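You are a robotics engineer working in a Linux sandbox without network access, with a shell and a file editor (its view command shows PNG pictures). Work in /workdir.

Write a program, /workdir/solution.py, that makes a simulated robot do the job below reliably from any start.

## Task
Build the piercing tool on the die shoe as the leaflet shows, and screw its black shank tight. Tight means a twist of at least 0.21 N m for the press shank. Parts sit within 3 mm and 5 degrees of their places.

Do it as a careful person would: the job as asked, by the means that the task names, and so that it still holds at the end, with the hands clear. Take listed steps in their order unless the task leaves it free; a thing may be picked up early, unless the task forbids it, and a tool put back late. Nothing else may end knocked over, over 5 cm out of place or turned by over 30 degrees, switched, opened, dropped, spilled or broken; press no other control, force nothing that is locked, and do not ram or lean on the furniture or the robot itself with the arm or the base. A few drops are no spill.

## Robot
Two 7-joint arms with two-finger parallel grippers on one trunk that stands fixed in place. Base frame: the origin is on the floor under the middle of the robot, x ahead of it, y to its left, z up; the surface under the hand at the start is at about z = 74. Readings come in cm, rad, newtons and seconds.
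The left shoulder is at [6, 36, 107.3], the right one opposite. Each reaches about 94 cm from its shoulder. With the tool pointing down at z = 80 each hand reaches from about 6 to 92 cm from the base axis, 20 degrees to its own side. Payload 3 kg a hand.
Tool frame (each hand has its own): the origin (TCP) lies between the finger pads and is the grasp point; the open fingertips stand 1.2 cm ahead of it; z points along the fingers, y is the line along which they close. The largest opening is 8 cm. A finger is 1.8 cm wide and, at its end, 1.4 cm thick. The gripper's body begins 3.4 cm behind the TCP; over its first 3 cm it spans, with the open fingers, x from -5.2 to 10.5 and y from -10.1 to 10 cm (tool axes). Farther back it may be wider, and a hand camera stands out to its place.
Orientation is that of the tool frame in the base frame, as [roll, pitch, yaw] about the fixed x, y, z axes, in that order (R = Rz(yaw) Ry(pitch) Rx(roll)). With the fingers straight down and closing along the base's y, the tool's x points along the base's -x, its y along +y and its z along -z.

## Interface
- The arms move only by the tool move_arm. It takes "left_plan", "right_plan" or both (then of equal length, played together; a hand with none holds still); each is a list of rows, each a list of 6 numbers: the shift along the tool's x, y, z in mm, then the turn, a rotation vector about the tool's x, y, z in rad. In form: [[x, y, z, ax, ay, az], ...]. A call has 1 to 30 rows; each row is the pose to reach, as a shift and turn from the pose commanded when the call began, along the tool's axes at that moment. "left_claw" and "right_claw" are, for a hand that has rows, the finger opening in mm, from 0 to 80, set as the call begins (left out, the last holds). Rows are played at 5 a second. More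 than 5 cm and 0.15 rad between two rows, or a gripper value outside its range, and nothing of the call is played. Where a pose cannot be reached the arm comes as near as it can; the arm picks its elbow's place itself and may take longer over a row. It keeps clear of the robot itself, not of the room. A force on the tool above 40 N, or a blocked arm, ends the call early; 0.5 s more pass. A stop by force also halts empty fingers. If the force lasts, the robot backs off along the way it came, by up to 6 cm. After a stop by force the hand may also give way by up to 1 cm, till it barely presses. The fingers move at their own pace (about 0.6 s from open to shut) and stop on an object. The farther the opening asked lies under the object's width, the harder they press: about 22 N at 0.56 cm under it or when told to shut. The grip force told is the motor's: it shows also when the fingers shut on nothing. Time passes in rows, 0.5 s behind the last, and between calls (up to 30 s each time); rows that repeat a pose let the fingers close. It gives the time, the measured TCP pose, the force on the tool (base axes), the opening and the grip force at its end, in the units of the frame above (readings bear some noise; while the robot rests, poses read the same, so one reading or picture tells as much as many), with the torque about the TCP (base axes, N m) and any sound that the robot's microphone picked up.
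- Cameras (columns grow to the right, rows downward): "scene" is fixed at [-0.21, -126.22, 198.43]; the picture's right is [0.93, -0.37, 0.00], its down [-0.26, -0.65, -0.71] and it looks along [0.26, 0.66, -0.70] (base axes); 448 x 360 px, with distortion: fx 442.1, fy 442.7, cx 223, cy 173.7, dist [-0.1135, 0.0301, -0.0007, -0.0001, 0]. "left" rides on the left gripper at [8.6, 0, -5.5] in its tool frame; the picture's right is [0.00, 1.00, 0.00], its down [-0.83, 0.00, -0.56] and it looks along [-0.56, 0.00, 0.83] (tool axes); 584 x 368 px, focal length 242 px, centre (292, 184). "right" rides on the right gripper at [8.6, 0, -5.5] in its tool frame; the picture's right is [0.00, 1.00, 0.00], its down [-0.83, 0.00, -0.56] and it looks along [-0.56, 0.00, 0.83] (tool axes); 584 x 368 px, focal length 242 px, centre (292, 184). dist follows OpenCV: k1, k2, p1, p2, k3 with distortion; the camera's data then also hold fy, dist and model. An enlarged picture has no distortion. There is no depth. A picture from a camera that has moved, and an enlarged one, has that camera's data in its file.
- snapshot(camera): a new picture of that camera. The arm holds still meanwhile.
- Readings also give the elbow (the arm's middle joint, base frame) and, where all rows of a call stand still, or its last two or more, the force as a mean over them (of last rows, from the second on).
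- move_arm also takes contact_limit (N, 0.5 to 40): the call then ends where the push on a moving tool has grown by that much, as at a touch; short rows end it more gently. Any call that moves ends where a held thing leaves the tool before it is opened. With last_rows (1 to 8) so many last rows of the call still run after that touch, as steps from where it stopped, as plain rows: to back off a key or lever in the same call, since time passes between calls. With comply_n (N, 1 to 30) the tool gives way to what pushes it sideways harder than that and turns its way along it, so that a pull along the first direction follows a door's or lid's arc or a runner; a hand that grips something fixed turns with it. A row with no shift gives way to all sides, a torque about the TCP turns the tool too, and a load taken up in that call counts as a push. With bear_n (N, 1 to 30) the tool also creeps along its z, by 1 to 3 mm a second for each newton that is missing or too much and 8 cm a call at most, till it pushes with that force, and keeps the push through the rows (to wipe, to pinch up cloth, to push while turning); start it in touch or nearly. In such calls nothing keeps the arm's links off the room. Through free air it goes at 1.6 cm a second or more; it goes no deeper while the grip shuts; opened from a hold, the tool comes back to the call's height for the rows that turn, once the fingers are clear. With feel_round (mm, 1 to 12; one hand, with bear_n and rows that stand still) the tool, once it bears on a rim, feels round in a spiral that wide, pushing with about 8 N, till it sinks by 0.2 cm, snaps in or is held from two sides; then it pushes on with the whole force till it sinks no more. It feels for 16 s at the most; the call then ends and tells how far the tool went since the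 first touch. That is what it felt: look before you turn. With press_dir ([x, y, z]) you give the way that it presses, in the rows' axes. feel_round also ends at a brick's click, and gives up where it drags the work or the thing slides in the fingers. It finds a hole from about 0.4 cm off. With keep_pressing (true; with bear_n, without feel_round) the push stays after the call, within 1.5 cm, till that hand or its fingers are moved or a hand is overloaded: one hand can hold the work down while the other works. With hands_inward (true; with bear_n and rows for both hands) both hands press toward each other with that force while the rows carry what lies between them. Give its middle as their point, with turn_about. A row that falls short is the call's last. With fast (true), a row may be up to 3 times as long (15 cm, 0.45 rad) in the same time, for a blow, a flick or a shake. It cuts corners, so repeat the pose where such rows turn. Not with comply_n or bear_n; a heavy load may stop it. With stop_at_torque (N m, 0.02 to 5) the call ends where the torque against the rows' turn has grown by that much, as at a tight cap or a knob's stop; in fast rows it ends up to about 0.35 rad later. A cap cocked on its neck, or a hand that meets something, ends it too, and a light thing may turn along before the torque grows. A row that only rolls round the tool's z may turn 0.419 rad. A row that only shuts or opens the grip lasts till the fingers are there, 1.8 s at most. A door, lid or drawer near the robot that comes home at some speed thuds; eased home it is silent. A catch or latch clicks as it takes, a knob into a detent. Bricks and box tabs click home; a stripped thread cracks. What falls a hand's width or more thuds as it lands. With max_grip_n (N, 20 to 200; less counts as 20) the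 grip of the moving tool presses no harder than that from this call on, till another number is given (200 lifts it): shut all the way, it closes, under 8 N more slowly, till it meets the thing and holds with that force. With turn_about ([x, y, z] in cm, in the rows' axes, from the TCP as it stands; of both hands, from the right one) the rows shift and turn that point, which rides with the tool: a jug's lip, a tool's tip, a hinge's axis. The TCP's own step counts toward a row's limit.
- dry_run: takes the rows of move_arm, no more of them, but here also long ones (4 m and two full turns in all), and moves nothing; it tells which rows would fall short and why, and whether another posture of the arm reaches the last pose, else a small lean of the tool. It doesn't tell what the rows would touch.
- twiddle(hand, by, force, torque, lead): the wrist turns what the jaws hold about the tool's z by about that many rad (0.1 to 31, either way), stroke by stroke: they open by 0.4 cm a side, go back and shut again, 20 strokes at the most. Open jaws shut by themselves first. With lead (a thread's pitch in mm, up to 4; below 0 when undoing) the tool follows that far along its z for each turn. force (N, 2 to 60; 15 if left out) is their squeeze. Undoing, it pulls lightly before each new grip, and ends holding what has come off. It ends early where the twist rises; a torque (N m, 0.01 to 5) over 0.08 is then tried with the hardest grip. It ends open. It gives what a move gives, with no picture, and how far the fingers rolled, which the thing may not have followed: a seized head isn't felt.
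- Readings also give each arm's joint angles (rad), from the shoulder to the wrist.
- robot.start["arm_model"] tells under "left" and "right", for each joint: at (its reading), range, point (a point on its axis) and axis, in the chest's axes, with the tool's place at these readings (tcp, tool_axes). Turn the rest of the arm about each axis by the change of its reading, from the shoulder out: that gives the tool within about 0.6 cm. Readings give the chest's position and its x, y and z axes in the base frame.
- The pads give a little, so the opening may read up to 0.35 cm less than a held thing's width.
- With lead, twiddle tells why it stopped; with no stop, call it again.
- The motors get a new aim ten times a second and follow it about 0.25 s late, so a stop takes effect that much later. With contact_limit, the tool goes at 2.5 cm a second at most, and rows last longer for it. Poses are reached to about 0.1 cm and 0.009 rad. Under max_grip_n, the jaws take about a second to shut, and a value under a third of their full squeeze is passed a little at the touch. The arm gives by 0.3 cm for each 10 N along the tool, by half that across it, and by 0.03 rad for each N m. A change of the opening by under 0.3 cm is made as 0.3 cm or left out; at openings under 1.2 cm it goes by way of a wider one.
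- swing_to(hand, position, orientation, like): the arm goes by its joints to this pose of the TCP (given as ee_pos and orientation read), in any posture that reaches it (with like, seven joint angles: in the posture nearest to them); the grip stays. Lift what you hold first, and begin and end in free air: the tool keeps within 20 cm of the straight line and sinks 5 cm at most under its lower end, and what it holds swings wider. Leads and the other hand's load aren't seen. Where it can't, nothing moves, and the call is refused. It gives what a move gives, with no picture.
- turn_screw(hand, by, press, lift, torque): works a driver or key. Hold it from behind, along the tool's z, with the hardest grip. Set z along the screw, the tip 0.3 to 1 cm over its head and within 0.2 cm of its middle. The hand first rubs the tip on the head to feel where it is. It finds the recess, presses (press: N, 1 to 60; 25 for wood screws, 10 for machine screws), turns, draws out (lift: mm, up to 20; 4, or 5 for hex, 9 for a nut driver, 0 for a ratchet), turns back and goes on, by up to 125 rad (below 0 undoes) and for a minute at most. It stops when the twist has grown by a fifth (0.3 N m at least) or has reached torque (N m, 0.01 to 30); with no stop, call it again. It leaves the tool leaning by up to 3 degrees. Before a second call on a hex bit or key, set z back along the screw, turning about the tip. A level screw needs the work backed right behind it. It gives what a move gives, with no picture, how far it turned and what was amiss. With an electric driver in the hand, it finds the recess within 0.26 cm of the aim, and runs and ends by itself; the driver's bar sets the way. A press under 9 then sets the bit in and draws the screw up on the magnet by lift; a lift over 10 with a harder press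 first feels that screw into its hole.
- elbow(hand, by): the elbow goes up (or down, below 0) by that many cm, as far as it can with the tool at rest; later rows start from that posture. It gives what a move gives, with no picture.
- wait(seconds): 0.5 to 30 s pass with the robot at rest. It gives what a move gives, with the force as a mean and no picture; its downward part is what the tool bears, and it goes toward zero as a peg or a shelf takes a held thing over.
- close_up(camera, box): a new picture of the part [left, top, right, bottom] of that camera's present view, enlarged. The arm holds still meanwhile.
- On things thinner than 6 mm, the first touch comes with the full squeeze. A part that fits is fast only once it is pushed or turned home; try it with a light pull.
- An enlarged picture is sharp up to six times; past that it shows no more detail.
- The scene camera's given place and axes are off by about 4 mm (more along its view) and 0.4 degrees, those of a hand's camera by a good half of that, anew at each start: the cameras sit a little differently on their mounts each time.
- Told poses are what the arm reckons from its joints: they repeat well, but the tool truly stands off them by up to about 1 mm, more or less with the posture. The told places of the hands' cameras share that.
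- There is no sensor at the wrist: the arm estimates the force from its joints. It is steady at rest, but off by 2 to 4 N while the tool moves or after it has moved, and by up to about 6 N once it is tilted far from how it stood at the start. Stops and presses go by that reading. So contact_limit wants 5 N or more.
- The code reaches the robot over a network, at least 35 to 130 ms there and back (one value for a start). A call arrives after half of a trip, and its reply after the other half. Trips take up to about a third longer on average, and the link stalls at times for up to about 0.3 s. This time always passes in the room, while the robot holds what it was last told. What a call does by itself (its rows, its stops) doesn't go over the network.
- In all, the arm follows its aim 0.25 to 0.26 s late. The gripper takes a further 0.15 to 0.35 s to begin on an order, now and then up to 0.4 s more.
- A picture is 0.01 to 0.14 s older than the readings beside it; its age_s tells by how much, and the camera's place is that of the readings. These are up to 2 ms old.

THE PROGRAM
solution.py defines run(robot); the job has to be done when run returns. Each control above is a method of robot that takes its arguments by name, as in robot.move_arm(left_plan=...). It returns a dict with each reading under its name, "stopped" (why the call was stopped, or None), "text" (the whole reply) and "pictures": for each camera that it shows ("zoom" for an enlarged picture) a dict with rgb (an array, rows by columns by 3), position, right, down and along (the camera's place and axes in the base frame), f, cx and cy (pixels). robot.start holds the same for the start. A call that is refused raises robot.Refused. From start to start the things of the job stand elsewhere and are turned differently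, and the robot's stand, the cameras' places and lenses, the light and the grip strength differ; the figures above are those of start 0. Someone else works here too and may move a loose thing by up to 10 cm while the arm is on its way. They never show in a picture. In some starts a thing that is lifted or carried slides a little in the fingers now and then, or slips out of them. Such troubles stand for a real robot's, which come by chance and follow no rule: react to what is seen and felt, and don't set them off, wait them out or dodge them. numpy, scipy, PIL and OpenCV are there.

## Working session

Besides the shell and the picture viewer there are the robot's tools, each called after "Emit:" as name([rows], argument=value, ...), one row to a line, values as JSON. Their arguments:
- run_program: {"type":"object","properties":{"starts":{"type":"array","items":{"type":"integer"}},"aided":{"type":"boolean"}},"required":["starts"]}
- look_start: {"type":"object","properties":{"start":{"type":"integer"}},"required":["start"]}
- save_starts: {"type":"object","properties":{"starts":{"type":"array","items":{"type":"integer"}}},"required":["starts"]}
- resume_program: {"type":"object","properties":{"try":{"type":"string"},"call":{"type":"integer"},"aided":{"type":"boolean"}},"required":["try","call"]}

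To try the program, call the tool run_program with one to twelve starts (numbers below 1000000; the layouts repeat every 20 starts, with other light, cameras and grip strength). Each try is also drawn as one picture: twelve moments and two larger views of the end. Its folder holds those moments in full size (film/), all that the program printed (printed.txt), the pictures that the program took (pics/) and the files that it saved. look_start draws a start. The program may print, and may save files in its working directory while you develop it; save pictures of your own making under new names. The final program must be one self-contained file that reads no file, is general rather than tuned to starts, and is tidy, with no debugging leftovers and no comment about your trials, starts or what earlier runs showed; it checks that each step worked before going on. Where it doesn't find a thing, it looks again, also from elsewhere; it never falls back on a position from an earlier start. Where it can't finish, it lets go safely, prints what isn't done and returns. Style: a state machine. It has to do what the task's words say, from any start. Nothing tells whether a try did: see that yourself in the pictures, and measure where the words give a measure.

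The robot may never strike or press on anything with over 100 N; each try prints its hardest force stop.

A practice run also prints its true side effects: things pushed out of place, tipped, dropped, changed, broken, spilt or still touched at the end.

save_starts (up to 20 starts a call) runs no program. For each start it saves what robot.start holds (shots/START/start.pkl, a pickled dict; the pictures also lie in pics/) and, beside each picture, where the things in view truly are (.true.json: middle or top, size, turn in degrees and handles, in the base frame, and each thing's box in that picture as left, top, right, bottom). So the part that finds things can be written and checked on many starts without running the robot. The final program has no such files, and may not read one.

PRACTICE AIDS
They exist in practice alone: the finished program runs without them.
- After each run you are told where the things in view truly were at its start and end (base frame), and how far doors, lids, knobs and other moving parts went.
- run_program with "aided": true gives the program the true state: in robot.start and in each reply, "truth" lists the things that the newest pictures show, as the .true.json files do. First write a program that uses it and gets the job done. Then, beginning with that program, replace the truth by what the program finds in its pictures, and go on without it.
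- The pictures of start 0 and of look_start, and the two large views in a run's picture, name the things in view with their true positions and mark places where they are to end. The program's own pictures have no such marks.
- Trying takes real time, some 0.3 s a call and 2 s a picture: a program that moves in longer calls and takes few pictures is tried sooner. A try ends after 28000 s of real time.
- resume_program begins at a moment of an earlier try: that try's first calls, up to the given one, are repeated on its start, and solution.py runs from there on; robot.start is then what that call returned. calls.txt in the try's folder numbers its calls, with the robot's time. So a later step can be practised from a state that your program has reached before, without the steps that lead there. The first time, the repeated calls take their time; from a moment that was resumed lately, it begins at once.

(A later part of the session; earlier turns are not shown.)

```bash
cd /workdir && cat src/e_*.py
```

```text
# ------------------------------------------------------------------------------ room and grasps

SPARE = 1.2                 # how much wider than a part the fingers open to take it
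SLACK = 0.7                 # and to let it go
SCOOP = -0.56               # the pitch at which a lying part is taken, to be stood up
LEAN = 0.45                 # the pitch at which a part close to the shoulder can still be reached
SEAT, STAND, MOVE, DRAG = "seat", "stand", "move", "drag"       # what the hand goes to a part for


@dataclass(eq=False)
class Grasp:
    part: Thing
    aim: str
    tool: np.ndarray        # the tool's pose in the part's frame
    cost: float = 0.0
    skew: float = 0.0       # the fingers come down turned by this much, and turn the part as they shut
    by_ends: bool = False

    @property
    def pose(self):
        pose = self.part.pose @ self.tool @ spin(self.skew)
        return tool_pose(pose[:3, 3], *tool_angles(pose)[:2])

    @property
    def width(self):
        return self.part.kind.shape.height if self.by_ends else self.part.kind.width

    @property
    def opening(self):
        if self.aim == DRAG:
            return 0.0 if self.part.kind.round else 1.6
        return round((self.width + SPARE) / np.cos(self.skew) + 1.8 * abs(np.tan(self.skew)), 1)


def grasps(part):
    """The ways to take a part as it rests now."""
    kind, height = part.kind, part.kind.shape.height
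    if not (part.lying and kind.round):
        if kind.round:
            places = [(0, yaw) for yaw in np.arange(24) * np.pi / 12]
        else:
            places = list(product(np.arange(-6, 7) * 0.65, (0, np.pi)))
        ways = [Grasp(part, SEAT if abs(x) < 3.5 else MOVE, tool_pose((x, 0, kind.grip), yaw), 0.15 * x ** 2)
                for x, yaw in places]
        ways += [Grasp(part, MOVE, tool_pose((x, 0, max(kind.grip, 1.6)), yaw, LEAN), 1 + 0.15 * x ** 2)
                 for x, yaw in places[::3]]
        for grasp in ways:      # the fingers close along a level line, however the part leans
            grasp.cost += 4 * abs((part.pose @ grasp.tool)[2, 1])
        return ways

    def from_above(along, yaw, pitch=0.0):
        point = apply(part.pose, along * Z) + ((1.7 if pitch else 1.45) - kind.width / 2) * Z
        return inverse(part.pose) @ tool_pose(point, yaw, pitch)

    ways = []
    for up in (1, -1) if kind.reversible else (1,):
        along, yaw = kind.scoop if up > 0 else height - kind.scoop, heading(-up * part.pose[:3, 2])
        if abs(part.pose[2, 2]) < 0.25:
            ways.append(Grasp(part, STAND, from_above(along, yaw, SCOOP)))
        for side in (0, np.pi):
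            ways += [Grasp(part, MOVE, from_above(along, yaw + side), 2.0 + 3 * abs(skew), skew=skew)
                     for skew in (0, -0.3, 0.3, -0.6, 0.6)[:1 if kind is SPRING else None]]
            if height + SPARE < 8:
                ways.append(Grasp(part, MOVE, from_above(height / 2, yaw + side + np.pi / 2), 2.8, by_ends=True))
    return ways


def useful_grasps(part):
    return [grasp for grasp in grasps(part) if grasp.aim != MOVE]


def squared(kind, grip):
    """A part's pose in the tool frame after the shutting fingers have centred it and turned it flat to them."""
    middle, axis = Thing(kind, grip).middle, grip[:3, 2]
    if abs(axis[1]) < 0.7:
        flat = axis * (1, 0, 1)
        grip = nudge(np.r_[0, 0, 0, np.cross(axis, flat / norm(flat))]) @ grip
    return shifted(grip, middle * (1, 0, 1) - Thing(kind, grip).middle)


def touches(part):
    """The ways to set the fingertips on top of a part, to drag it."""
    top = part.outline[:, 2].max() if part.kind.round else part.pose[2, 3] + part.kind.shape.slab[2]
    along = heading(part.pose[:3, 2 if part.lying else 0])
    return [Grasp(part, DRAG, inverse(part.pose) @ tool_pose(np.r_[part.middle[:2], top + FINGERTIP] + aside, yaw),
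                  norm(aside))
            for yaw in along + np.arange(8) * np.pi / 4
            for aside in np.outer((0, -0.6, 0.6), turn(along) @ Y)]


class Bench:
    """What stands where, and how much room that leaves."""

    def __init__(self):
        self.things = []
        self.top = TABLE    # height of the table
        self.area = None    # corners of the part of the table over which the parts were laid out

    def all_of(self, kind):
        return [thing for thing in self.things if thing.kind is kind]

    def besides(self, *things):
        return [thing for thing in self.things if thing not in things]

    def lacking(self):
        """The kinds of which fewer are known than there must be."""
        return [kind for kind in (SHOE, LEAFLET, BLOCK, *LEAFLET_ORDER)
                if len(self.all_of(kind)) < max(1, len(kind.seats))]

    @property
    def shoe(self):
        return self.all_of(SHOE)[0]

    def seat(self, kind, x):
        return self.shoe.pose @ make_pose((x, 0, kind.seat))

    def finished_tool(self, before=None):
        """The parts in their seats: all, or those that go in before this kind."""
        count = STEPS.index((before, before.seats[0])) if before else len(STEPS)
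        return [Thing(kind, self.seat(kind, x), True) for kind, x in STEPS[:count]]

    def take_stock(self, views, kinds=(LEAFLET, BLOCK, *LEAFLET_ORDER)):
        """Forgets the things that the views show to be gone, and adds those that lack and show well.

        Returns the doubtful finds, the likeliest first.
        """
        for thing in [thing for thing in self.things if thing.loose or thing.kind is BLOCK]:
            sighting = self.sight(thing, views)
            if sighting.well_shown and sighting.belief < GONE:
                self.things.remove(thing)
        for thing, view in product(self.things, views):
            view.explain(thing)
        table, doubts = Relief(views, self.top), []
        for small, count, last in ((False, 4, False), (False, 10, True), (True, 6, False), (True, 24, True)):
            wanted = [kind for kind in self.lacking() if kind in kinds and kind.round == small]
            found = [(prior * sighting.belief, prior, sighting)
                     for prior, sighting in self.candidates(wanted, views, table, count)]
            for belief, prior, sighting in sorted(found, key=lambda entry: -entry[0]):
                thing = Thing(sighting.kind, sighting.pose)
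                if belief < HINT or thing.kind not in self.lacking() or self.taken(thing):
                    continue
                belief = prior * sighting.belief
                if belief > (SEEN if last and not thing.loose else SURE):
                    self.things.append(thing)
                    for view in views:
                        view.explain(thing)
                elif last and thing.loose:
                    doubts.append((belief, thing))
        return [thing for _, thing in sorted(doubts, key=lambda doubt: -doubt[0])]

    def candidates(self, kinds, views, table, count):
        """Fits of these kinds to the views, each with a weight for how likely its place is.

        They are sought on the table, on other things and in the holes that take them.
        """
        floors = [table] + [Relief(views, thing.pose[2, 3] + thing.kind.shape.slab[2], thing.outline)
                            for thing in self.things if kinds and not (thing.kind.round or thing.lying)]
        for kind in kinds:
            for posture in kind.postures:
                guesses = [guess for floor in floors for guess in floor.likeliest_places(kind, posture, 3 * count)]
                guesses = [thing for _, thing in sorted(guesses, key=lambda guess: -guess[0])
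                           if self.supported(thing) and not self.taken(thing)]
                for thing in guesses[:count]:
                    astray = self.area is not None and box_distance(thing.middle[:2], *self.area) > 3
                    unlikely = astray or kind is PILLAR and not thing.lying
                    yield 0.75 if unlikely else 1.0, self.sight(thing, views)
            for block, x in product(self.all_of(BLOCK), BLOCK_X) if kind is PILLAR else ():
                yield 1.4, self.sight(Thing(kind, block.pose @ make_pose((x, 0, 0.6))), views)
            for x in kind.seats if self.all_of(SHOE) else ():
                way = kind.entry - kind.seat
                halfway = Thing(kind, shifted(self.seat(kind, x), way / 2 * Z))
                yield 1.3, Sighting(halfway, views, self.things).search([Z], way / 2 + 0.2)

    def identify(self, views, place):
        """Adds the lacking thing that these close views of a place show, however it leans; False if there is none."""
        for thing, view in product(self.things, views):
            view.explain(thing)
        kinds = [kind for kind in self.lacking() if kind.seats]
        reach = max([kind.size for kind in kinds] + [3])
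        relief = Relief(views, self.top, np.array([place - reach, place + reach]))
        foot = np.r_[place[:2], self.top]
        near = [thing for thing in self.things if thing.kind is not LEAFLET and thing.distance(foot) < 12]
        fits = []
        for leaning, least in ((False, SURE), (True, CLEAR)):
            tops = [thing.outline[:, 2].max() for thing in near if not (leaning and thing.kind is PILLAR)]
            lifts = np.arange(0, max(tops + [self.top]) - self.top + 0.4, 0.6)
            for kind in kinds:
                tried = []
                for thing in relief.likeliest_poses(kind, kind.leanings if leaning else kind.postures, lifts):
                    points = thing.outline
                    if len(tried) < 8 and all(KDTree(other).query(points)[0].max() > 0.7 for other in tried):
                        if self.touching(thing, 0.6) and not self.taken(thing, 0.25):
                            tried.append(points)
                            sighting = Sighting(thing, views, self.things).tumble()
                            fits.append((sighting.belief * sighting.well_shown, Thing(kind, sighting.pose)))
            for belief, thing in sorted(fits, key=lambda fit: -fit[0]):
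                thing.settle(self.top)
                if belief > least and self.touching(thing, 0.3) and not self.taken(thing):
                    self.things.append(thing)
                    return True
        return False

    def sight(self, thing, views):
        turns = thing.lying or not thing.kind.round
        views = [view for view in views if view.covers(view.project(thing.outline)).any()]
        sighting = Sighting(thing, views, self.besides(thing))
        return sighting.search([X, Y], 0.4, Z, turns * 0.4 / thing.kind.shape.extent)

    def supported(self, thing):
        foot = np.r_[thing.middle[:2], thing.outline[:, 2].min() - 0.3]
        return foot[2] < self.top or any(other.distance(foot) < 0.6 for other in self.things)

    def touching(self, thing, gap):
        points = apply(thing.pose, thing.kind.shape.surface)
        return min(points[:, 2].min() - self.top, self.gaps(points, self.things).min()) < gap

    def taken(self, thing, share=0.1):
        """Whether something else fills more than this share of the room that the thing would need."""
        filling = thing.filling
        return any(other.contains(filling).mean() > share + 0.2 * ((thing.kind, other.kind) == (PILLAR, BLOCK))
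                   for other in self.things if box_distance(other.middle, filling.min(0), filling.max(0))
                   < other.kind.shape.extent)

    @staticmethod
    def gaps(points, things, most=3.0):
        low, high = points.min(0), points.max(0)
        gaps = [most]
        for thing in things:
            if box_distance(thing.middle, low, high) < thing.kind.shape.extent + most:
                gaps.append(min(most, thing.distance(points).min()))
        return np.array(gaps)

    def crowding(self, pose, opening, things, least=0.25):
        """0 where the gripper has ample room, more as it has less, infinite where it would touch."""
        skin = apply(pose, gripper_skin(opening))
        gaps = self.gaps(skin, things, 2.5)
        if gaps.min() < least or skin[:, 2].min() < self.top + 0.05:
            return np.inf
        return 3 * ((1 - gaps / 2.5) ** 3).sum()

    def lowest_clear(self, home, kind, things):
        """The tool pose over home that is as low as the things round it allow."""
        skin = gripper_skin(kind.width + SLACK)
        lift = -0.15
        while lift < 12:
            gap = self.gaps(apply(shifted(home, lift * Z), skin), things, 1.0).min()
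            if gap > 0.24:
                break
            lift += max(0.1, 0.24 - gap)
        return shifted(home, lift * Z)

    def lift(self, points, things, margin):
        """The least lift that takes these points well clear of the things, and a margin over the table."""
        lift = self.top + margin - points[:, 2].min()
        while (gap := self.gaps(points + lift * Z, things).min()) < 1.8:
            lift += max(0.6, 1.8 - gap)
        return lift

    def effort(self, hand, pose):
        """How awkward a pose is for an arm: more where its forearm might touch something, infinite where it would."""
        if self.gaps(hand.forearm_skin(pose), self.things).min() < 0.8:
            return np.inf
        return hand.strain(pose) + 2.5 * (self.gaps(hand.forearm_skin(pose, hand.SWIVELS), self.things).min() < 0.8)

    def free_grasps(self, part, things, ways=grasps):
        """The grasps for which there is room, each with its cost."""
        free = []
        for grasp in ways(part):
            grasp.cost += self.crowding(grasp.pose, grasp.opening, things)
            if grasp.aim == SEAT and not part.kind.round:
                home = self.seat(part.kind, 0) @ grasp.tool
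                if self.lowest_clear(home, part.kind, self.finished_tool(part.kind))[2, 3] > home[2, 3] + 0.35:
                    grasp.aim = MOVE
            grasp.cost += 3 * (grasp.aim == MOVE and not part.lying)
            if grasp.cost < np.inf:
                free.append(grasp)
        return free

    def awkwardness(self, part, things):
        """The cost of the best plain grasp among these things."""
        return min([grasp.cost for grasp in self.free_grasps(part, things) if not grasp.skew] + [np.inf])

    def will_be_hemmed_in(self, part):
        """Whether the growing tool would leave no room to take this part when its turn comes."""
        fixed = [thing for thing in self.things if not thing.kind.seats]
        return self.awkwardness(part, fixed + self.finished_tool(part.kind)) > self.awkwardness(part, fixed) + 2

    def way_out(self, touch):
        """The shift by which a part is best dragged to where it can be gripped, or None."""
        part, others = touch.part, self.besides(touch.part)
        points = np.r_[apply(part.pose, part.kind.shape.surface), apply(touch.pose, gripper_skin(touch.opening))]
        least = np.minimum([thing.distance(points).min() - 0.1 for thing in others], 0.5)
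        options = []
        for angle in np.arange(12) * np.pi / 6:
            for length in range(1, 10):
                shift = length * turn(angle) @ X
                moved = Thing(part.kind, shifted(part.pose, shift))
                if (np.array([thing.distance(points + shift).min() for thing in others]) < least).any():
                    break
                if length % 3 == 0 and self.supported(moved) and box_distance(moved.middle[:2], *self.area) < 1:
                    options.append((self.awkwardness(moved, others) + 0.1 * length, shift))
        cost, shift = min(options, key=lambda option: option[0], default=(np.inf, None))
        return shift if cost < np.inf else None

    def spots(self, part, lying):
        """Poses in which the part could rest on a clear piece of the table, each with a cost."""
        others = self.besides(part) + self.finished_tool()
        low, high = self.area
        places = lattice(np.arange(low[0], high[0], 3.0), np.arange(low[1], high[1], 3.0), [self.top])
        for yaw in np.arange(16) * np.pi / 8:
            pose = part.kind.resting((0, 0, 0), yaw, part.kind.postures[-1 if lying else 0])
            points = places[:, None] + Thing(part.kind, pose).outline[::5]
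            room = np.min([thing.distance(points).min(1) for thing in others], axis=0)
            inside = -box_distance(points[..., :2], low, high).max(1)
            costs = 0.15 * np.maximum(0, 13 - room) + 0.3 * np.maximum(0, 5 - inside)
            costs += 0.01 * norm(places - part.middle, axis=1)
            for index in np.flatnonzero((room > 2) & (inside > 1)):
                yield costs[index], shifted(pose, places[index])
```

```bash
cd /workdir && sed -n 1,330p src/f_*.py
```

```text
# ------------------------------------------------------------------------------------- the job

TIGHT, TWIST = 0.23, 0.3    # N m: what counts as tight, and what is aimed at; the task asks for 0.21
THREAD_PITCH = 1.5          # mm


class Setback(Exception):
    """A step did not work out; the job goes on after a fresh look."""


class Job:
    """A state machine: each state is a method that returns the next one."""

    MOST_SETBACKS, MOST_TRIES = 12, 30      # in one step of the leaflet

    def __init__(self, robot):
        self.robot = robot
        self.hands = [Hand(robot, "left"), Hand(robot, "right")]
        self.hand = None        # the hand at work; the other one is parked
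        self.bench = Bench()
        self.steps = list(STEPS)
        self.grasp = None       # how the part being worked on is taken
        self.grip = None        # its pose in the tool frame, while it is held
        self.spin = 0.0         # the turn about its own axis with which it goes in
        self.shots = []         # the latest wide pictures, each with its hand
        self.doubts = []        # the finds in them that want a closer look
        self.inspected = []     # the places that have had one since, in vain
        self.lost = []          # the part that went missing, where it was last known to be
        self.setbacks = []      # what has gone wrong in the present step
        self.tried = []         # the hands and poses with which its parts have been taken and put down

    def run(self):
        state = self.survey
        while state:
            state = self.step(state)

    def step(self, state):
        ending = state in (self.give_up, self.finish)
        if len(self.setbacks) > self.MOST_SETBACKS and not ending:
            return self.give_up
        try:
            return state()
        except (Setback, self.robot.Refused) as setback:
            self.setbacks.append(str(setback))
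            return None if ending else self.recover

    @property
    def part(self):
        return self.grasp and self.grasp.part

    @property
    def others(self):
        return self.bench.besides(self.part)

    # ---- getting about

    def route(self, goal):
        """Straight up, across as low as the things on the way allow, and straight down to the goal."""
        hand = self.hand
        skin, things, margin, stride = gripper_skin(round(hand.opening))[::2], self.bench.things, 8.0, 4.0
        if self.grip is not None:
            skin, things = np.r_[skin, apply(self.grip, self.part.kind.shape.surface)], self.others
            margin, stride = 2.5, 3.0
        stops = [hand.aim, raised_to(goal, hand.aim[2, 3])]
        if norm((stops[1] - stops[0])[:2, 3]) > 12:     # the long way is made well out from the robot
            stops[1:1] = [shifted(pose, max(0, 36 - pose[0, 3]) * X) for pose in stops]
        path = [hand.aim] + hand.between(stops[1:], stride)
        bulks = [np.r_[apply(pose, skin), hand.forearm_skin(pose, hand.SWIVELS)] for pose in path]
        heights = np.array([pose[2, 3] + self.bench.lift(bulk, things, margin) for pose, bulk in zip(path, bulks)])
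        heights[[0, -1]] = np.maximum(heights[[0, -1]], (hand.aim[2, 3], goal[2, 3]))
        apart = abs(np.subtract.outer(np.arange(len(path)), np.arange(len(path))))
        heights = (heights - 2.5 * np.maximum(0, apart - 1)).max(1)
        return [raised_to(pose, height) for pose, height in zip(path, heights)] + [goal]

    def go(self, *poses, **options):
        arrived = self.hand.move(*poses, **options)
        if self.grip is not None and not self.holding():
            raise Setback(f"the {self.part.kind.name} slipped out")
        if not arrived:
            raise Setback("the arm was stopped on its way")

    def travel(self, goal):
        self.go(*self.route(goal), settle=1)

    def reaches(self, *poses):
        """Whether the hand gets through these poses, and could then go a little lower and lean a little more."""
        beyond = tool_pose(poses[-1][:3, 3] - Z, *tool_angles(poses[-1]) * (1, 1.1, 1))
        return self.hand.reaches([*self.route(poses[0]), *poses[1:], beyond])

    def park(self, hand):
        hand.park(self.bench.top + 30)

    def rise(self, height, **options):
        """Goes straight up, if the TCP is less high than that over the table."""
        aim = self.hand.aim
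        return self.hand.move(raised_to(aim, max(aim[2, 3], self.bench.top + height)), **options)

    def use(self, hand):
        if self.hand not in (None, hand):
            self.park(self.hand)
        self.hand = hand
        if hand.shoe is not None:
            correction = hand.shoe @ inverse(self.bench.shoe.pose)
            for thing in self.bench.things:
                thing.pose = correction @ thing.pose
            self.bench.top = hand.shoe[2, 3]

    # ---- looking

    def shoot_from(self, x, y, pitch, height, target=None):
        """A picture from a camera at that place: of the table, the fingers cut off, or of the target's points."""
        hand = self.hand
        leaning = tool_pose((0, 0, 0), 0, pitch)
        station = shifted(leaning, (x, y, self.bench.top + height) - apply(leaning, hand.mount[:3, 3]))
        if not hand.move(station, settle=2):
            self.park(hand)
            hand.move(station, settle=2)
        return hand, hand.picture((110, 20, 474, 250) if target is None else hand.box_round(target, 4.5))

    def look_round(self, point, target=None):
        """Pictures from three sides of a point, from farther off the higher it is."""
        self.rise(26)
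        extra = np.clip(0.5 * (point[2] - self.bench.top - 3), 0, 6)
        x = np.clip(point[0] - 4 + 0.7 * extra, 36, self.bench.shoe.pose[0, 3] + 6)
        return [self.shoot_from(x + dx, point[1] + self.hand.sign * dy, pitch, 34 + extra, target)
                for dx, dy, pitch in ((-4, -9, 0.35), (5, 0, 0.42), (-4, 9, 0.3))]

    def sweep(self):
        """Pictures of the whole table, from other places after each setback."""
        shots = []
        aside, height = (0, 6, -6)[len(self.setbacks) % 3], (40, 36)[len(self.setbacks) % 2]
        stations = [(33, 0.42), (44, 0.25), (53, 0.08)]
        for hand in sorted(self.hands, key=lambda hand: hand is not self.hand):
            self.use(hand)
            self.rise(30)
            shots += [self.shoot_from(x, hand.sign * 36 + aside, pitch, height) for x, pitch in stations]
            shots += [self.shoot_from(x, hand.sign * 12 + aside, pitch, height) for x, pitch in stations[::-1]]
        return shots

    def take_stock(self, shots, **options):
        return self.bench.take_stock([hand.view_of(picture) for hand, picture in shots], **options)

    def survey(self):
        for hand in self.hands:
            self.park(hand)
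            hand.shoe = None
        self.bench = Bench()
        self.shots = self.sweep()
        for hands in (self.hands, self.hands[:1], self.hands[1:]):      # the two cameras do not agree yet
            self.take_stock([shot for shot in self.shots if shot[0] in hands], kinds=[SHOE])
            if self.bench.all_of(SHOE):
                return self.calibrate
        raise Setback("the die shoe was not found")

    def calibrate(self):
        """Each hand looks at the shoe's holes from several sides, to learn where its camera truly sits."""
        for hand in sorted(self.hands, key=lambda hand: hand is not self.hand):
            self.use(hand)
            shoe, shots = self.bench.shoe.pose, []
            for yaw, pitch, height in ((0, 0.55, 18), (-1.6, 0, 17), (0, 0, 12), (1.1, 0, 17), (0, -0.2, 17)):
                pose = tool_pose(shoe[:3, 3] + height * Z, hand.bearing(shoe) + hand.sign * yaw, pitch)
                hand.move(pose, settle=3)
                for side in (-1, 1):
                    holes = apply(shoe, np.array([(side * x, 0, 2.8) for x in (PUNCH_X[1], PILLAR_X[1])]))
                    shots.append((hand.picture(hand.box_round(holes, 2.0)), hand.pose))
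            if not hand.calibrate(shots, shoe):
                raise Setback("the die shoe could not be measured")
            self.bench.shoe.pose, self.bench.top = hand.shoe, hand.shoe[2, 3]
        return self.find_parts

    def find_parts(self):
        self.doubts, self.inspected = self.take_stock(self.shots), []
        self.doubts[1:1] = self.lost
        return self.inspect

    def inspect(self):
        """Looks closely at the likeliest place of a thing that still lacks."""
        bench = self.bench
        if not bench.lacking():
            return self.next_step
        doubts = [thing for thing in self.doubts if thing.kind in bench.lacking() and not bench.taken(thing)
                  and all(norm(thing.middle - place) > 2.5 for place in self.inspected)]
        if not doubts or len(self.inspected) >= 4 + 2 * len(bench.lacking()) + len(self.setbacks):
            return self.search
        place, outline = doubts[0].middle, doubts[0].outline
        below = outline - (outline[:, 2].min() - bench.top) * Z
        self.use(min(self.hands, key=lambda hand: hand.strain(tool_pose(place)) + (hand is not self.hand)))
        self.hand.set_fingers(8)
        shots = self.look_round(place, np.r_[outline, below])
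        if not bench.identify([hand.view_of(picture) for hand, picture in shots], place):
            self.inspected.append(place)
        return self.inspect

    def search(self):
        self.setbacks.append(f"the {self.bench.lacking()[0].name} was not found")
        self.shots = self.sweep()
        return self.find_parts

    def look_at(self, thing):
        """Close views of a thing from where the hand is."""
        if thing.kind.round:
            return [self.hand.look(thing.outline, 1.2)]
        along = thing.kind.shape.creases[0, :, 0]
        return [self.hand.look(thing.outline[side * along > -1], 0.8) for side in (-1, 1)]

    def measure(self, thing, reach):
        """Looks closely at a loose thing and updates its pose."""
        sighting = Sighting(thing, self.look_at(thing), self.bench.besides(thing))
        turns = thing.lying or not thing.kind.round
        sighting.search([X, Y], reach, Z, turns * reach / thing.kind.shape.extent)
        askew = 0.12 < abs(thing.pose[2, 2]) < 0.99
        lean = 0.05 if askew else 0.02 if thing.kind is PILLAR else 0.002
        sighting.refine([0.3, 0.3, 0.03, lean, lean, 0.05 * turns])
        if sighting.score < SEEN:
            raise Setback(f"the {thing.kind.name} is not where it was")
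        thing.pose = sighting.pose

    def holding(self):
        return self.grip is not None and -0.8 < self.hand.opening - self.grasp.width < 0.5

    def measure_grip(self):
        """Looks at how the part sits between the fingers; False if it cannot be made out."""
        hand, kind = self.hand, self.part.kind
        squash = np.diag([1, min(1, (hand.opening + 0.1) / self.grasp.width) if kind is SPRING else 1, 1, 1])

        def fit(view, pose, reach, swing):
            across, closing, along = view.tool[:3, :3].T
            sighting = Sighting(Thing(kind, pose), [view]).search([across, along], reach, closing, swing)
            return sighting.refine([0.2, 0.03, 0.2, 0.005, 0.05, 0.005], view.tool)

        fits = []
        for reach, swing in ((0.8, 0.1), (2.4, 0.6)):
            view = hand.look(Thing(kind, hand.pose @ self.grip).outline, reach + 0.2)
            rough = fit(view, view.tool @ squash @ self.grip, reach, swing).pose
            sight = (rough[:3, 3] - view.eye) / norm(rough[:3, 3] - view.eye)
            for depth in (0, -0.3, 0.3, -0.6, 0.6):
                sighting = fit(view, shifted(rough, depth * sight), 0.15, 0.02)
                fits.append((sighting.score, inverse(view.tool @ squash) @ sighting.pose))
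            score, grip = max(fits, key=lambda entry: entry[0])
            if score > SURE:
                break
        if score > SEEN:
            self.grip = grip
        return score > SEEN

    # ---- picking

    def next_step(self):
        if not self.steps:
            return self.finish
        if self.bench.area is None:
            places = np.array([thing.middle[:2] for thing in self.bench.things if thing.kind is not LEAFLET])
            self.bench.area = places.min(0), places.max(0)
        kind = self.steps[0][0]
        if len(self.tried) >= self.MOST_TRIES:
            self.setbacks.append(f"the {kind.name} could not be got into a good grip")
            return self.give_up
        parts = [part for part in self.bench.all_of(kind) if part.loose]
        for step in self.steps[:len(parts)]:
            for part in parts:
                offset = (part.pose - self.bench.seat(*step))[:3, 3]
                if norm(offset[:2]) < 0.5 and not part.lying:
                    self.steps.sort(key=lambda other: other != step)
                    self.grasp = Grasp(part, SEAT, tool_pose(kind.grip * Z))
                    return self.resume
        if self.steps[0] == (PILLAR, PILLAR_X[0]):
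            for part in self.bench.things:
                if part.loose and part.kind is not PILLAR and self.bench.will_be_hemmed_in(part):
                    if self.choose([part], MOVE):
                        return self.approach
        if self.choose(parts) or self.choose(self.in_the_way(parts[0]), MOVE) or self.choose(parts, DRAG):
            return self.approach
        raise Setback(f"there is no way to take the {kind.name}")

    def resume(self):
        """Goes on with a part that was found in or over its seat."""
        part, seat = self.part, self.seat()
        self.use(min(self.hands, key=lambda hand: hand.strain(tool_pose(seat[:3, 3]))))
        if self.engaged(part.pose):
            return self.press
        if part.kind is SHANK:
            return self.screw
        if part.pose[2, 3] < seat[2, 3] + 0.5 and len(self.setbacks) < 3:
            self.hand.set_fingers(8)
            self.travel(tool_pose(np.r_[seat[:2, 3], self.bench.top + 21], (0.8, -0.8)[len(self.setbacks) % 2]))
            return self.check
        if self.choose([part]):
            return self.approach
        raise Setback(f"there is no way to take the {part.kind.name}")

    def in_the_way(self, part):
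        """The loose things without which there would be room to take this part."""
        return [thing for thing in self.bench.besides(part) if thing.loose and thing.distance(part.middle) < 14
                and self.bench.free_grasps(part, self.bench.besides(part, thing))]

    def choose(self, parts, aim=None):
        """Settles on a hand and a grasp for one of these parts; False if there is none."""
        options = []
        for part in parts:
            for grasp in self.bench.free_grasps(part, self.bench.besides(part), touches if aim == DRAG else grasps):
                if aim and grasp.aim == SEAT:
                    grasp.aim = aim
                for hand in self.hands:
                    cost = grasp.cost + self.bench.effort(hand, grasp.pose) + 0.25 * (hand is not self.hand)
                    cost += sum(1.5 for other, pose in self.tried
                                if other is hand and np.allclose(pose, grasp.pose, atol=0.3))
                    if grasp.aim == SEAT:
                        cost += hand.strain(tool_pose(self.seat()[:3, 3]))
                    if cost < np.inf:
                        options.append((cost, hand, grasp))
        for _, hand, grasp in sorted(options, key=lambda option: option[0])[:200]:
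            self.use(hand)
            if self.reaches(self.lookout(grasp), shifted(grasp.pose, 4.5 * Z), grasp.pose):
                self.grasp = grasp
                self.tried.append((hand, grasp.pose))
                return True
        return False

    def lookout(self, grasp):
        """The pose over a grasp from which the part is first measured."""
        (x, y, z), (yaw, pitch, _) = grasp.pose[:3, 3], tool_angles(grasp.pose)
        return tool_pose((x, y, max(self.bench.top + 15, z + 7)), yaw, max(0, pitch))

    def approach(self):
        self.hand.set_fingers(self.grasp.opening)
        self.travel(self.lookout(self.grasp))
        self.measure(self.part, 1.0)
        return self.drag if self.grasp.aim == DRAG else self.take

    def drag(self):
```

```bash
cd /workdir && sed -n 331,620p src/f_*.py; cat dev/drops.py dev/hooks.py mk.sh res.sh f.sh lg.sh
```

```text
        """Draws a part that no finger fits beside into the open, with the fingertips on its top."""
        hand, part, pose = self.hand, self.part, self.grasp.pose
        shift = self.bench.way_out(self.grasp)
        if shift is None:
            raise Setback(f"the {part.kind.name} is boxed in")
        self.go(shifted(pose, Z))
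        hand.move(shifted(pose, -0.45 * Z), shift=0.25, settle=1)
        self.go(shifted(hand.aim, shift), shift=0.5)
        part.pose = shifted(part.pose, shift)
        self.go(shifted(hand.aim, 3 * Z), raised_to(hand.aim, self.bench.top + 17.5), settle=1)
        return self.next_step

    def take(self):
        hand, part = self.hand, self.part
        self.go(shifted(self.grasp.pose, 4.5 * Z), settle=1)
        self.measure(part, 0.5)
        pose = self.grasp.pose
        self.go(shifted(pose, 3 * Z))
        self.go(pose, shift=0.5, contact_limit=12)
        hand.set_fingers(0, max_grip_n=20 if part.kind is SPRING else 200)
        self.grip = squared(part.kind, inverse(hand.pose @ spin(-self.grasp.skew)) @ part.pose)
        if not self.holding():
            raise Setback(f"the fingers missed the {part.kind.name}")
        self.go(shifted(hand.aim, 3.5 * Z), shift=0.8)
        return self.carry if self.grasp.aim == SEAT else self.put_down

    # ---- putting

    def let_go(self, slacks=(SLACK,)):
        hand = self.hand
        for slack in slacks:
            hand.set_fingers(self.grasp.width + slack)
        self.grip = None
        back = hand.pose @ make_pose(-2 * Z)
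        self.go(back, raised_to(back, max(self.bench.top + 17.5, back[2, 3] + 4)), shift=2.5, settle=1)

    def put_down(self):
        """Sets the part down where it can be taken well: upright if it was scooped up, else as it was."""
        hand, part = self.hand, self.part
        if not part.lying:      # a lying part shows the camera little but its end
            self.measure_grip()
        lying = part.lying and self.grasp.aim != STAND
        if self.grasp.aim == STAND and self.grip[0, 2] < 0:
            self.grip = self.grip @ part.kind.reversal
        for pose in self.best_spots(lying):
            tool = self.setting_down(pose)
            if self.reaches(tool):
                self.tried.append((hand, tool))
                self.travel(shifted(tool, 1.2 * Z))
                hand.move(shifted(tool, -0.18 * Z), shift=0.25, contact_limit=8)
                part.pose = pose
                self.let_go((SLACK, SLACK + 1.0) if lying else (SLACK,))
                return self.next_step
        raise Setback(f"there is no room to put the {part.kind.name} down")

    def best_spots(self, lying):
        """Poses on the table for the held part, by how well it can be set down there and taken up again."""
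        hand, kind, bench = self.hand, self.part.kind, self.bench
        options = []
        for cost, pose in bench.spots(self.part, lying):
            cost += sum(0.5 for _, before in self.tried if norm((pose - before)[:2, 3]) < 8)
            again = tool_pose(pose[:3, 3], heading(-pose[:3, 2]), SCOOP)
            foreseen = lying and min(other.strain(again) for other in self.hands)
            options.append((cost + hand.strain(pose @ inverse(self.grip)) + foreseen, cost, pose))
        things, rated = self.others + bench.finished_tool(kind), []
        for _, cost, pose in sorted(options, key=lambda option: option[0])[:600]:
            tool = self.setting_down(pose)
            cost += bench.crowding(tool, self.grasp.width + SLACK, self.others, 0.8) + bench.effort(hand, tool)
            if cost < np.inf:
                later = bench.free_grasps(Thing(kind, pose), things, useful_grasps)
                again = min([grasp.cost + bench.effort(other, grasp.pose)
                             for grasp, other in product(later, self.hands) if grasp.aim != MOVE] + [9])
                rated.append((cost + again, cost + again < 3, pose))
            if sum(good for _, good, _ in rated) == 25:
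                break
        return [pose for *_, pose in sorted(rated, key=lambda option: option[0])[:60]]

    def setting_down(self, pose):
        """The tool pose that sets the held part down there; a short part is left to settle by itself."""
        tool = pose @ inverse(self.grip)
        if apply(tool, gripper_skin(4.0))[:, 2].min() < self.bench.top + 0.3 and tool_angles(tool)[1] > 0.9:
            tool = tool_pose(tool[:3, 3], tool_angles(tool)[0], 0.87)
        return shifted(tool, max(0, self.bench.top + 0.15 - apply(tool, gripper_skin(4.0))[:, 2].min()) * Z)

    def seat(self):
        """Where the part of the present step belongs."""
        kind, x = self.steps[0]
        seat = self.bench.seat(kind, x)
        if kind in (PUNCH, SHANK):
            seat[:2, 3] += (self.bench.all_of(HOLDER)[0].pose - self.bench.shoe.pose)[:2, 3]
        return seat

    def home(self):
        """The tool pose in which the held part sits in its seat."""
        return self.seat() @ spin(self.spin) @ inverse(self.grip)

    def entry(self):
        """The tool pose in which the held part first meets its hole or pillar."""
        return shifted(self.home(), (self.part.kind.entry - self.part.kind.seat) * Z)

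    def carry(self):
        hand, kind, bench = self.hand, self.part.kind, self.bench
        options = []
        for self.spin in np.arange(24) * np.pi / 12 if kind.round else (0, np.pi):
            pose = bench.lowest_clear(self.home(), kind, self.others)
            cost = bench.crowding(pose, kind.width + SLACK, self.others, 0.2) + hand.strain(pose) + pose[2, 3]
            if cost < np.inf and abs(tool_angles(pose)[1]) < 0.25:
                options.append((cost + 0.3 * abs(tool_angles(pose)[0]), self.spin, pose))
        for _, self.spin, pose in sorted(options, key=lambda option: option[0]):
            over = shifted(self.entry(), 2.0 * Z)
            if self.reaches(over, pose):
                self.travel(over)
                return self.line_up
        return self.put_down

    def line_up(self):
        """Brings the part just over its hole or pillar."""
        before = self.grip
        if not self.measure_grip():
            raise Setback(f"the {self.part.kind.name} is not seen in the fingers")
        slide = as_step(self.grip @ inverse(before))
        if norm(slide[:3]) > 0.5 or norm(slide[3:]) > 0.06:
            self.setbacks.append(f"the {self.part.kind.name} slides in the fingers")
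            return self.carry
        self.go(shifted(self.entry(), 1.1 * Z))
        self.go(shifted(self.entry(), 0.4 * Z))
        return self.set_on if self.part.kind is SHANK else self.insert

    def depth(self, pose):
        """How far the part of the present step, in this pose, is in its hole or on its pillar."""
        kind = self.part.kind
        return self.seat()[2, 3] + kind.entry - kind.seat - pose[2, 3]

    def engaged(self, pose):
        """Whether a part with a tight fit stands straight and deep enough to be pressed home."""
        return pose[2, 2] > np.cos(0.08) and self.depth(pose) > {BUTTON: 0.42, PILLAR: 1.2}.get(self.part.kind, np.inf)

    def insert(self):
        hand, part = self.hand, self.part
        end = self.bench.lowest_clear(self.home(), part.kind, self.others)
        hand.move(end, shift=0.2 if part.kind is BUTTON else 0.35, contact_limit=8 if part.kind is BUTTON else 12)
        held = hand.pose @ self.grip
        if part.kind is BUTTON and self.depth(held) > 0.05 and not self.engaged(held):      # caught on its chamfer
            hand.command([hand.aim] * 2, bear_n=14, feel_round=2)
            held = hand.pose @ self.grip
        if not self.holding():
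            raise Setback(f"the {part.kind.name} slipped out")
        tight, short = self.engaged(held), hand.pose[2, 3] - end[2, 3]
        if not tight and (short > 0.4 or part.kind is BUTTON):
            return self.back_off
        part.pose = self.seat()
        self.let_go()
        return self.press if part.kind is BUTTON or tight and held[2, 3] > part.pose[2, 3] + 0.1 else self.check

    def back_off(self):
        """Lifts a part that did not go in, to line it up anew; every other time it is gripped anew, too."""
        self.go(raised_to(self.hand.aim, self.entry()[2, 3] + 2.0), shift=0.8, settle=1)
        self.setbacks.append(f"the {self.part.kind.name} does not go in")
        return self.line_up if len(self.setbacks) % 3 else self.put_down

    def press(self):
        """Pushes a tight part home with the shut fingertips, slowly, since it creeps in."""
        hand, part = self.hand, self.part
        top = apply(self.seat(), part.kind.shape.height * Z)
        home = tool_pose(top + FINGERTIP * Z, tool_angles(hand.aim)[0])
        hand.set_fingers(0)
        self.travel(shifted(home, 1.5 * Z))
        hand.move(shifted(home, 0.3 * Z), shift=0.15, settle=2)
        for _ in range(16):
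            force, short = np.array(hand.read("ft_force")), hand.pose[2, 3] - home[2, 3]
            if norm(force) > (20 if short < 0.08 else 34) or short < -0.4 or hand.reading["stopped"]:
                break
            yielding = 0.012 * (force - np.clip(force, -3, 3))[:2]
            hand.move(shifted(hand.aim, np.r_[yielding, -0.18 if short > 0.25 and force[2] < 25 else -0.12]), settle=3)
        self.go(shifted(home, 2 * Z), raised_to(home, max(self.bench.top + 17.5, home[2, 3] + 4)), settle=1)
        hand.set_fingers(part.kind.width + SLACK)
        if abs(short) > 0.2:
            raise Setback(f"the {part.kind.name} could not be pressed home")
        return self.check

    def height_over_seat(self):
        """Looks for the part in or over its seat and updates its pose."""
        part = self.part
        seat = Thing(part.kind, self.seat())
        sighting = Sighting(seat, self.look_at(seat), self.others).search([Z], 2.0).search([X, Y, Z], 0.15)
        sighting.refine([0.05, 0.05, 0.2, 0.01, 0.01, 0.005 * (not part.kind.round)])
        if sighting.score < SEEN:
            raise Setback(f"the {part.kind.name} is not in its place")
        part.pose = sighting.pose
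        return part.pose[2, 3] - seat.pose[2, 3]

    def check(self):
        if self.height_over_seat() > 0.3:
            raise Setback(f"the {self.part.kind.name} is not home")
        self.part.built_in = True
        self.steps.pop(0)
        self.setbacks, self.tried = [], []
        return self.next_step

    # ---- screwing

    def set_on(self):
        """Sets the shank on its stud."""
        hand, entry = self.hand, self.entry()
        hand.move(shifted(entry, -1.3 * Z), shift=0.15, contact_limit=7)
        if entry[2, 3] - hand.pose[2, 3] < 0.3 or not self.holding():
            return self.back_off
        self.part.pose = raised_to(self.seat(), (hand.pose @ self.grip)[2, 3])
        return self.screw

    def straddle(self):
        """Puts the open fingers round the shank on its stud, with the tool's axis along the thread."""
        hand = self.hand
        pose = tool_pose(np.r_[self.seat()[:2, 3], self.part.pose[2, 3] + SHANK.grip], tool_angles(hand.aim)[0])
        hand.set_fingers(SHANK.width + SPARE)
        self.grip = None
        if norm((pose - hand.pose)[:3, 3]) > 2:
            self.travel(shifted(pose, 3 * Z))
        self.go(pose, shift=0.5, contact_limit=12, settle=1)

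    def twiddle(self, way, torque):
        """Turns the shank in or out; returns the twist at which that ended, 0 if it still ran freely."""
        hand = self.hand
        hand.note(self.robot.twiddle(hand=hand.side, by=31 * way, force=22, torque=torque, lead=THREAD_PITCH * way))
        if "rose to the torque" in hand.reading["text"]:
            return torque
        slip = re.search(r"at about ([0-9.]+) N m", hand.reading["text"])
        return float(slip[1]) if slip else 0.0

    def screw(self):
        """Turns the shank in until the twist has been felt twice."""
        self.straddle()
        felt = 0
        for _ in range(6):
            felt += felt < 2 and self.twiddle(1, TWIST) > TIGHT
        self.let_go()
        if self.height_over_seat() > 0.3 and felt:
            return self.unscrew
        if felt < 2:
            raise Setback("the press shank did not get tight")
        return self.check

    def unscrew(self):
        """Takes a shank off again that jammed before it was home."""
        self.straddle()
        self.twiddle(-1, 2 * TWIST)
        self.grip = inverse(tool_pose(SHANK.grip * Z))
        self.go(shifted(self.hand.aim, 1.5 * Z), shift=0.5, contact_limit=10)
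        raise Setback("the press shank jammed on its thread")

    # ---- when something goes wrong

    def recover(self):
        """Gets the hand clear and takes a fresh look round the place where it was."""
        hand, bench = self.hand, self.bench
        if any(hand.shoe is None for hand in self.hands):
            return self.survey
        if self.holding():
            self.hand.move(shifted(hand.aim, 1.5 * Z), shift=1.0)
            return self.put_down
        if self.grasp:
            hand.set_fingers(max(hand.opening, self.grasp.opening))
            bench.things = [thing for thing in bench.things if thing is not self.part or thing.built_in]
            self.lost = [self.part if self.grip is None else Thing(self.part.kind, hand.pose @ self.grip)]
        self.grasp = self.grip = None
        self.shots = self.look_round(hand.pose[:3, 3])
        return self.find_parts

    def give_up(self):
        print("Not done:", ", ".join(kind.name for kind, _ in self.steps), "-", self.setbacks[-1])
        if self.holding():
            self.hand.move(raised_to(self.hand.aim, self.bench.top + 1.5), shift=0.4, contact_limit=8)
            self.let_go()
        return self.finish

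    def finish(self):
        self.park(self.hand)


def run(robot):
    Job(robot).run()

# practice only: lets go of some parts on their way, to exercise the recovery
_rng, _dropped, _travel = None, set(), Job.travel
DROP_P = 0.4
def travel(self, goal):
    global _rng
    _rng = _rng or np.random.default_rng(int(abs(self.bench.area[0][1]) * 100000))
    if sys._getframe(1).f_code.co_name == 'carry' and len(self.steps) not in _dropped:
        _dropped.add(len(self.steps))
        if _rng.random() < DROP_P:
            hand = self.hand; path = hand.between(self.route(goal))
            k = int(np.clip(_rng.integers(2, 12) if _rng.random() < 0.8 else _rng.integers(2, max(3, len(path))), 1, min(29, len(path) - 2)))
            hand.command(path[:k]); hand.command(path[k:k + 2], **{f'{hand.side}_claw': 10 * self.grasp.width + 10})
            hand.set_fingers(0); log('  DROP', self.part.kind.name, hand.pose[:3, 3])
            raise Setback(f"the {self.part.kind.name} was dropped")
    _travel(self, goal)
Job.travel = travel


# ======================================================================= dev hooks
import pickle, time, traceback, sys
np.set_printoptions(precision=2, suppress=True, linewidth=200)
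_LOG = open('log.txt', 'w')
_SIGHT = []
def log(*a):
    print(*a, file=_LOG, flush=True)
def _fmt(T):
    return f"{T[:3,3]} rv{Rotation.from_matrix(T[:3,:3]).as_rotvec()*100}"
class Spy:
    def __init__(s, robot):
        s.r = robot; s.start = robot.start; s.Refused = robot.Refused; s.n = 0; s.truth = robot.start.get('truth'); s.t = 0
    def __getattr__(s, name):
        f = getattr(s.r, name)
        def call(**k):
            try: o = f(**k)
            except s.Refused as e: log('REFUSED', name, e); print('refused', e); s.n += 1; raise
            s.n += 1
            if o.get('truth'): s.truth = o['truth']
            s.t = o.get('time', s.t)
            side = k.get('hand') or ('left' if 'left_plan' in k else 'right')
            opts = {a: b for a, b in k.items() if not a.endswith('_plan')}
            if name == 'dry_run':
                if 'every row' not in o['text']: log(f'    #{s.n} dry {side}', o['text'][:150])
            elif name in ('close_up', 'snapshot'):
                for p in o['pictures'].values(): p['n'] = s.n; p['truth'] = o.get('truth')
            else:
                extra = [l for l in o['text'].split('\n') if not l.startswith(('time', 'left_', 'right_', 'chest', 'stops so far', 'left joints', 'right joints'))]
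                extra = [l.replace('; the commanded pose now lies on the row\'s line, as far along as the tool got', '').replace('the force on the tool changed by as much as was asked', 'contact') for l in extra]
                T = make_pose(o[side + '_ee_pos'], Rotation.from_euler('xyz', o[side + '_orientation']).as_matrix())
                log(f"    #{s.n} {o['time']:.0f}s {name if name!='move_arm' else ''} {side[0]} {opts or ''} p{T[:3,3]} a{tool_angles(T)*(1,100,100)} F{np.array(o[side+'_ft_force'])} T{np.array(o[side+'_torque'])} o{o[side+'_opening']} g{o[side+'_gripper_force']} el{o[side+'_elbow'][2]:.0f}", *extra)
            return o
        return call
_refine = Sighting.refine
def refine(self, spread, frame=None):
    before = self.__dict__.get('first')
    out = _refine(self, spread, frame)
    if sys._getframe(1).f_code.co_name not in ('calibrate', 'fit'):
        d = self.pose[:3, 3] - self.first[:3, 3]
        rv = Rotation.from_matrix(self.pose[:3, :3] @ inverse(self.first[:3, :3])).as_rotvec()
        log(f"  SEE {sys._getframe(1).f_code.co_name} {self.kind.name} sc {self.score:.2f} n {[e.shape[1] for _, e in self.shown]} at {self.pose[:3,3]} d {d} r {rv*100}")
        for k, (v, e) in enumerate(self.shown[:2]):
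            im = v.rgb[:, :, ::-1].copy()
            for u in v.project(apply(self.pose, e[0])): cv2.circle(im, tuple(np.round(u * 16).astype(int)), 14, (0, 255, 0), -1, cv2.LINE_AA, 4)
            cv2.putText(im, f"{JOB.robot.n} {sys._getframe(1).f_code.co_name} {self.score:.2f}", (3, 18), 0, .6, (255, 255, 0), 2)
            cv2.imwrite(f'fit_{JOB.robot.n:04d}_{k}.jpg', im)
    return out
Sighting.refine = refine
_sinit = Sighting.__init__
def sinit(self, thing, *a, **k):
    self.first = thing.pose; _sinit(self, thing, *a, **k)
Sighting.__init__ = sinit
_cal = Hand.calibrate
def cal(self, *a):
    ok = _cal(self, *a); log('CAL', self.side, ok, 'mount', self.mount[:3, 3], 'off', self.offset, 'lens', _fmt(self.lens), 'shoe', _fmt(self.shoe) if ok else None); return ok
Hand.calibrate = cal
_mg = Job.measure_grip
def mg(self, *a):
    g = self.grip.copy(); ok = _mg(self, *a)
    log('  GRIP', self.grip[:3, 3], 'was', g[:3, 3], 'turn', Rotation.from_matrix(self.grip[:3, :3] @ g[:3, :3].T).as_rotvec() * 100)
    return ok
Job.measure_grip = mg
_view_of = Hand.view_of
VIEWS = []
def view_of(self, picture):
    v = _view_of(self, picture); VIEWS.append((picture.get('n'), self.side, v.camera, v.tool, v.opening, v.focal, v.centre)); return v
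Hand.view_of = view_of
NAMES = {'guide pillar': PILLAR, 'die button': BUTTON, 'bronze pillar collar': COLLAR, 'red rubber spring': SPRING, 'piercing punch': PUNCH, 'yellow stripper plate': STRIPPER,
         'punch plate': HOLDER, 'blue top plate': TOP, 'press shank': SHANK, 'die shoe': SHOE, 'pillar block': BLOCK, 'leaflet': LEAFLET}
def true_thing(t):
    k = NAMES[t['name']]; yaw = np.radians(t['yaw'])
    if k is LEAFLET:
        R = turn(yaw, 0, np.radians(60)); foot = np.array([t['centre'][0], t['centre'][1], 74]) - turn(yaw) @ (0, 9.65, 0)
        return Thing(k, make_pose(foot + R @ (0, 15.3, -8), R))
    R = turn(yaw, np.radians(t['tilt']))
    return Thing(k, make_pose(np.array(t['centre']) - R[:, 2] * k.shape.height / 2, R))
import io, base64, zlib
RESUME = None
class _P(pickle.Pickler):
    def persistent_id(s, o):
        if isinstance(o, Kind): return ('g', [k for k, v in globals().items() if v is o][0])
        if isinstance(o, Spy): return ('robot',)
        if isinstance(o, type) and globals().get(o.__name__) is o and o.__module__ == Job.__module__: return ('g', o.__name__)
        if isinstance(o, np.ndarray) and o.size > 100000: return ('zeros', o.shape)
class _U(pickle.Unpickler):
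    def persistent_load(s, p):
        return globals()[p[1]] if p[0] == 'g' else s.robot if p[0] == 'robot' else np.zeros(p[1], np.uint8)
SNAPS = {}
def snap(job, state):
    b = io.BytesIO(); _P(b, 4).dump((job, state.__name__)); SNAPS.setdefault(job.robot.n, zlib.compress(b.getvalue()))
def run(robot):
    global JOB
    spy = Spy(robot)
    if RESUME:
        u = _U(io.BytesIO(zlib.decompress(base64.b64decode(RESUME[1])))); u.robot = spy; spy.n = RESUME[0]
        job, name = u.load(); state = getattr(job, name)
        spy.start = {**job.hands[0].reading, **robot.start, 'pictures': {h.side: h.whole_view for h in job.hands}}
        for k, v in Job(spy).__dict__.items(): job.__dict__.setdefault(k, v)
        for h in job.hands:
            for k, v in Hand(spy, h.side).__dict__.items(): h.__dict__.setdefault(k, v)
            if 'left_ee_pos' in robot.start: h.reading = robot.start
    else:
        job = Job(spy); state = job.survey
    JOB = job
    t0 = time.time()
    try:
        while state:
            log(f'STATE {state.__name__} {job.part.kind.name + " " + job.grasp.aim if job.part else ""} #{job.robot.n} real {time.time()-t0:.0f} cpu {time.process_time():.0f}')
            snap(job, state)
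            if STOP and STOP(job, state): break
            state = job.step(state) if hasattr(job, 'step') else state()
    except Exception as e:
        log(traceback.format_exc()); print('FAILED', repr(e))
    pickle.dump(VIEWS, open('views.pkl', 'wb')); pickle.dump(SNAPS, open('snaps.pkl', 'wb'))
_ts = Bench.take_stock
def ts(self, *a, **k):
    before = list(self.things); d = _ts(self, *a, **k)
    nm = lambda t: f"{t.kind.name.split()[-1]}{'L' * bool(t.lying)}{t.middle.round(1).tolist()}".replace(' ', '')
    if before[1:]: log('  STOCK gone', *[nm(t) for t in before if t not in self.things], 'new', *[nm(t) for t in self.things if t not in before], 'doubts', *[nm(t) for t in d[:4]])
    return d
Bench.take_stock = ts
_id = Bench.identify
def idf(self, views, place):
    before = list(self.things); ok = _id(self, views, place)
    log('  IDENT', place.round(1), *[f"{t.kind.name} {t.middle.round(1)} axis {t.pose[:3, 2]}" for t in self.things if t not in before])
    return ok
Bench.identify = idf
STOP = lambda job, state: len(job.setbacks) > 6
_Sinit = Setback.__init__
def _si(self, *a): _Sinit(self, *a); log('SETBACK', *a)
Setback.__init__ = _si
#!/bin/bash
# usage: mk.sh [extra dev files]; "mk.sh final" builds without hooks
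cd /workdir
cat src/[a-z]_*.py > solution.py
if [ "$1" != final ]; then cat dev/hooks.py "$@" >> solution.py; fi
python3 -m py_compile solution.py && wc -l solution.py
#!/bin/bash
# usage: res.sh TRY CALL [dev files]: builds solution.py that resumes from that state snapshot
cd /workdir; t=$1; c=$2; shift; shift
./mk.sh "$@"
python3 - "$t" "$c" <<'PY' >> solution.py
import pickle,base64,sys,glob
d=glob.glob(f'runs/{sys.argv[1]}*')[0]
s=pickle.load(open(d+'/snaps.pkl','rb')); c=int(sys.argv[2])
print(f"RESUME = ({c}, {base64.b64encode(s[c])!r})")
PY
f () 
{ 
    ./lg.sh $1 $2 $3 260 | grep -v "dry " | sed -E "s/ el[0-9]+//; s/ real [0-9]+ cpu [0-9]+//; s/ \((left|right) hand\)//; s/'//g; s/[0-9]+s //; s/ r \[.*//" | cut -c1-150
}
#!/bin/bash
# lg.sh RUN lo hi : log lines between call numbers
awk -v lo=$2 -v hi=$3 '{ if (match($0,/#[0-9]+/)) n=substr($0,RSTART+1,RLENGTH-1)+0; if (n>=lo && n<=hi) print }' /workdir/runs/$1*/log.txt | sed -e 's/ T\[[^]]*\]//' -e 's/  */ /g' | sed -e 's/ stops so far.*at [0-9]* N//' | cut -c1-${4:-200}
```

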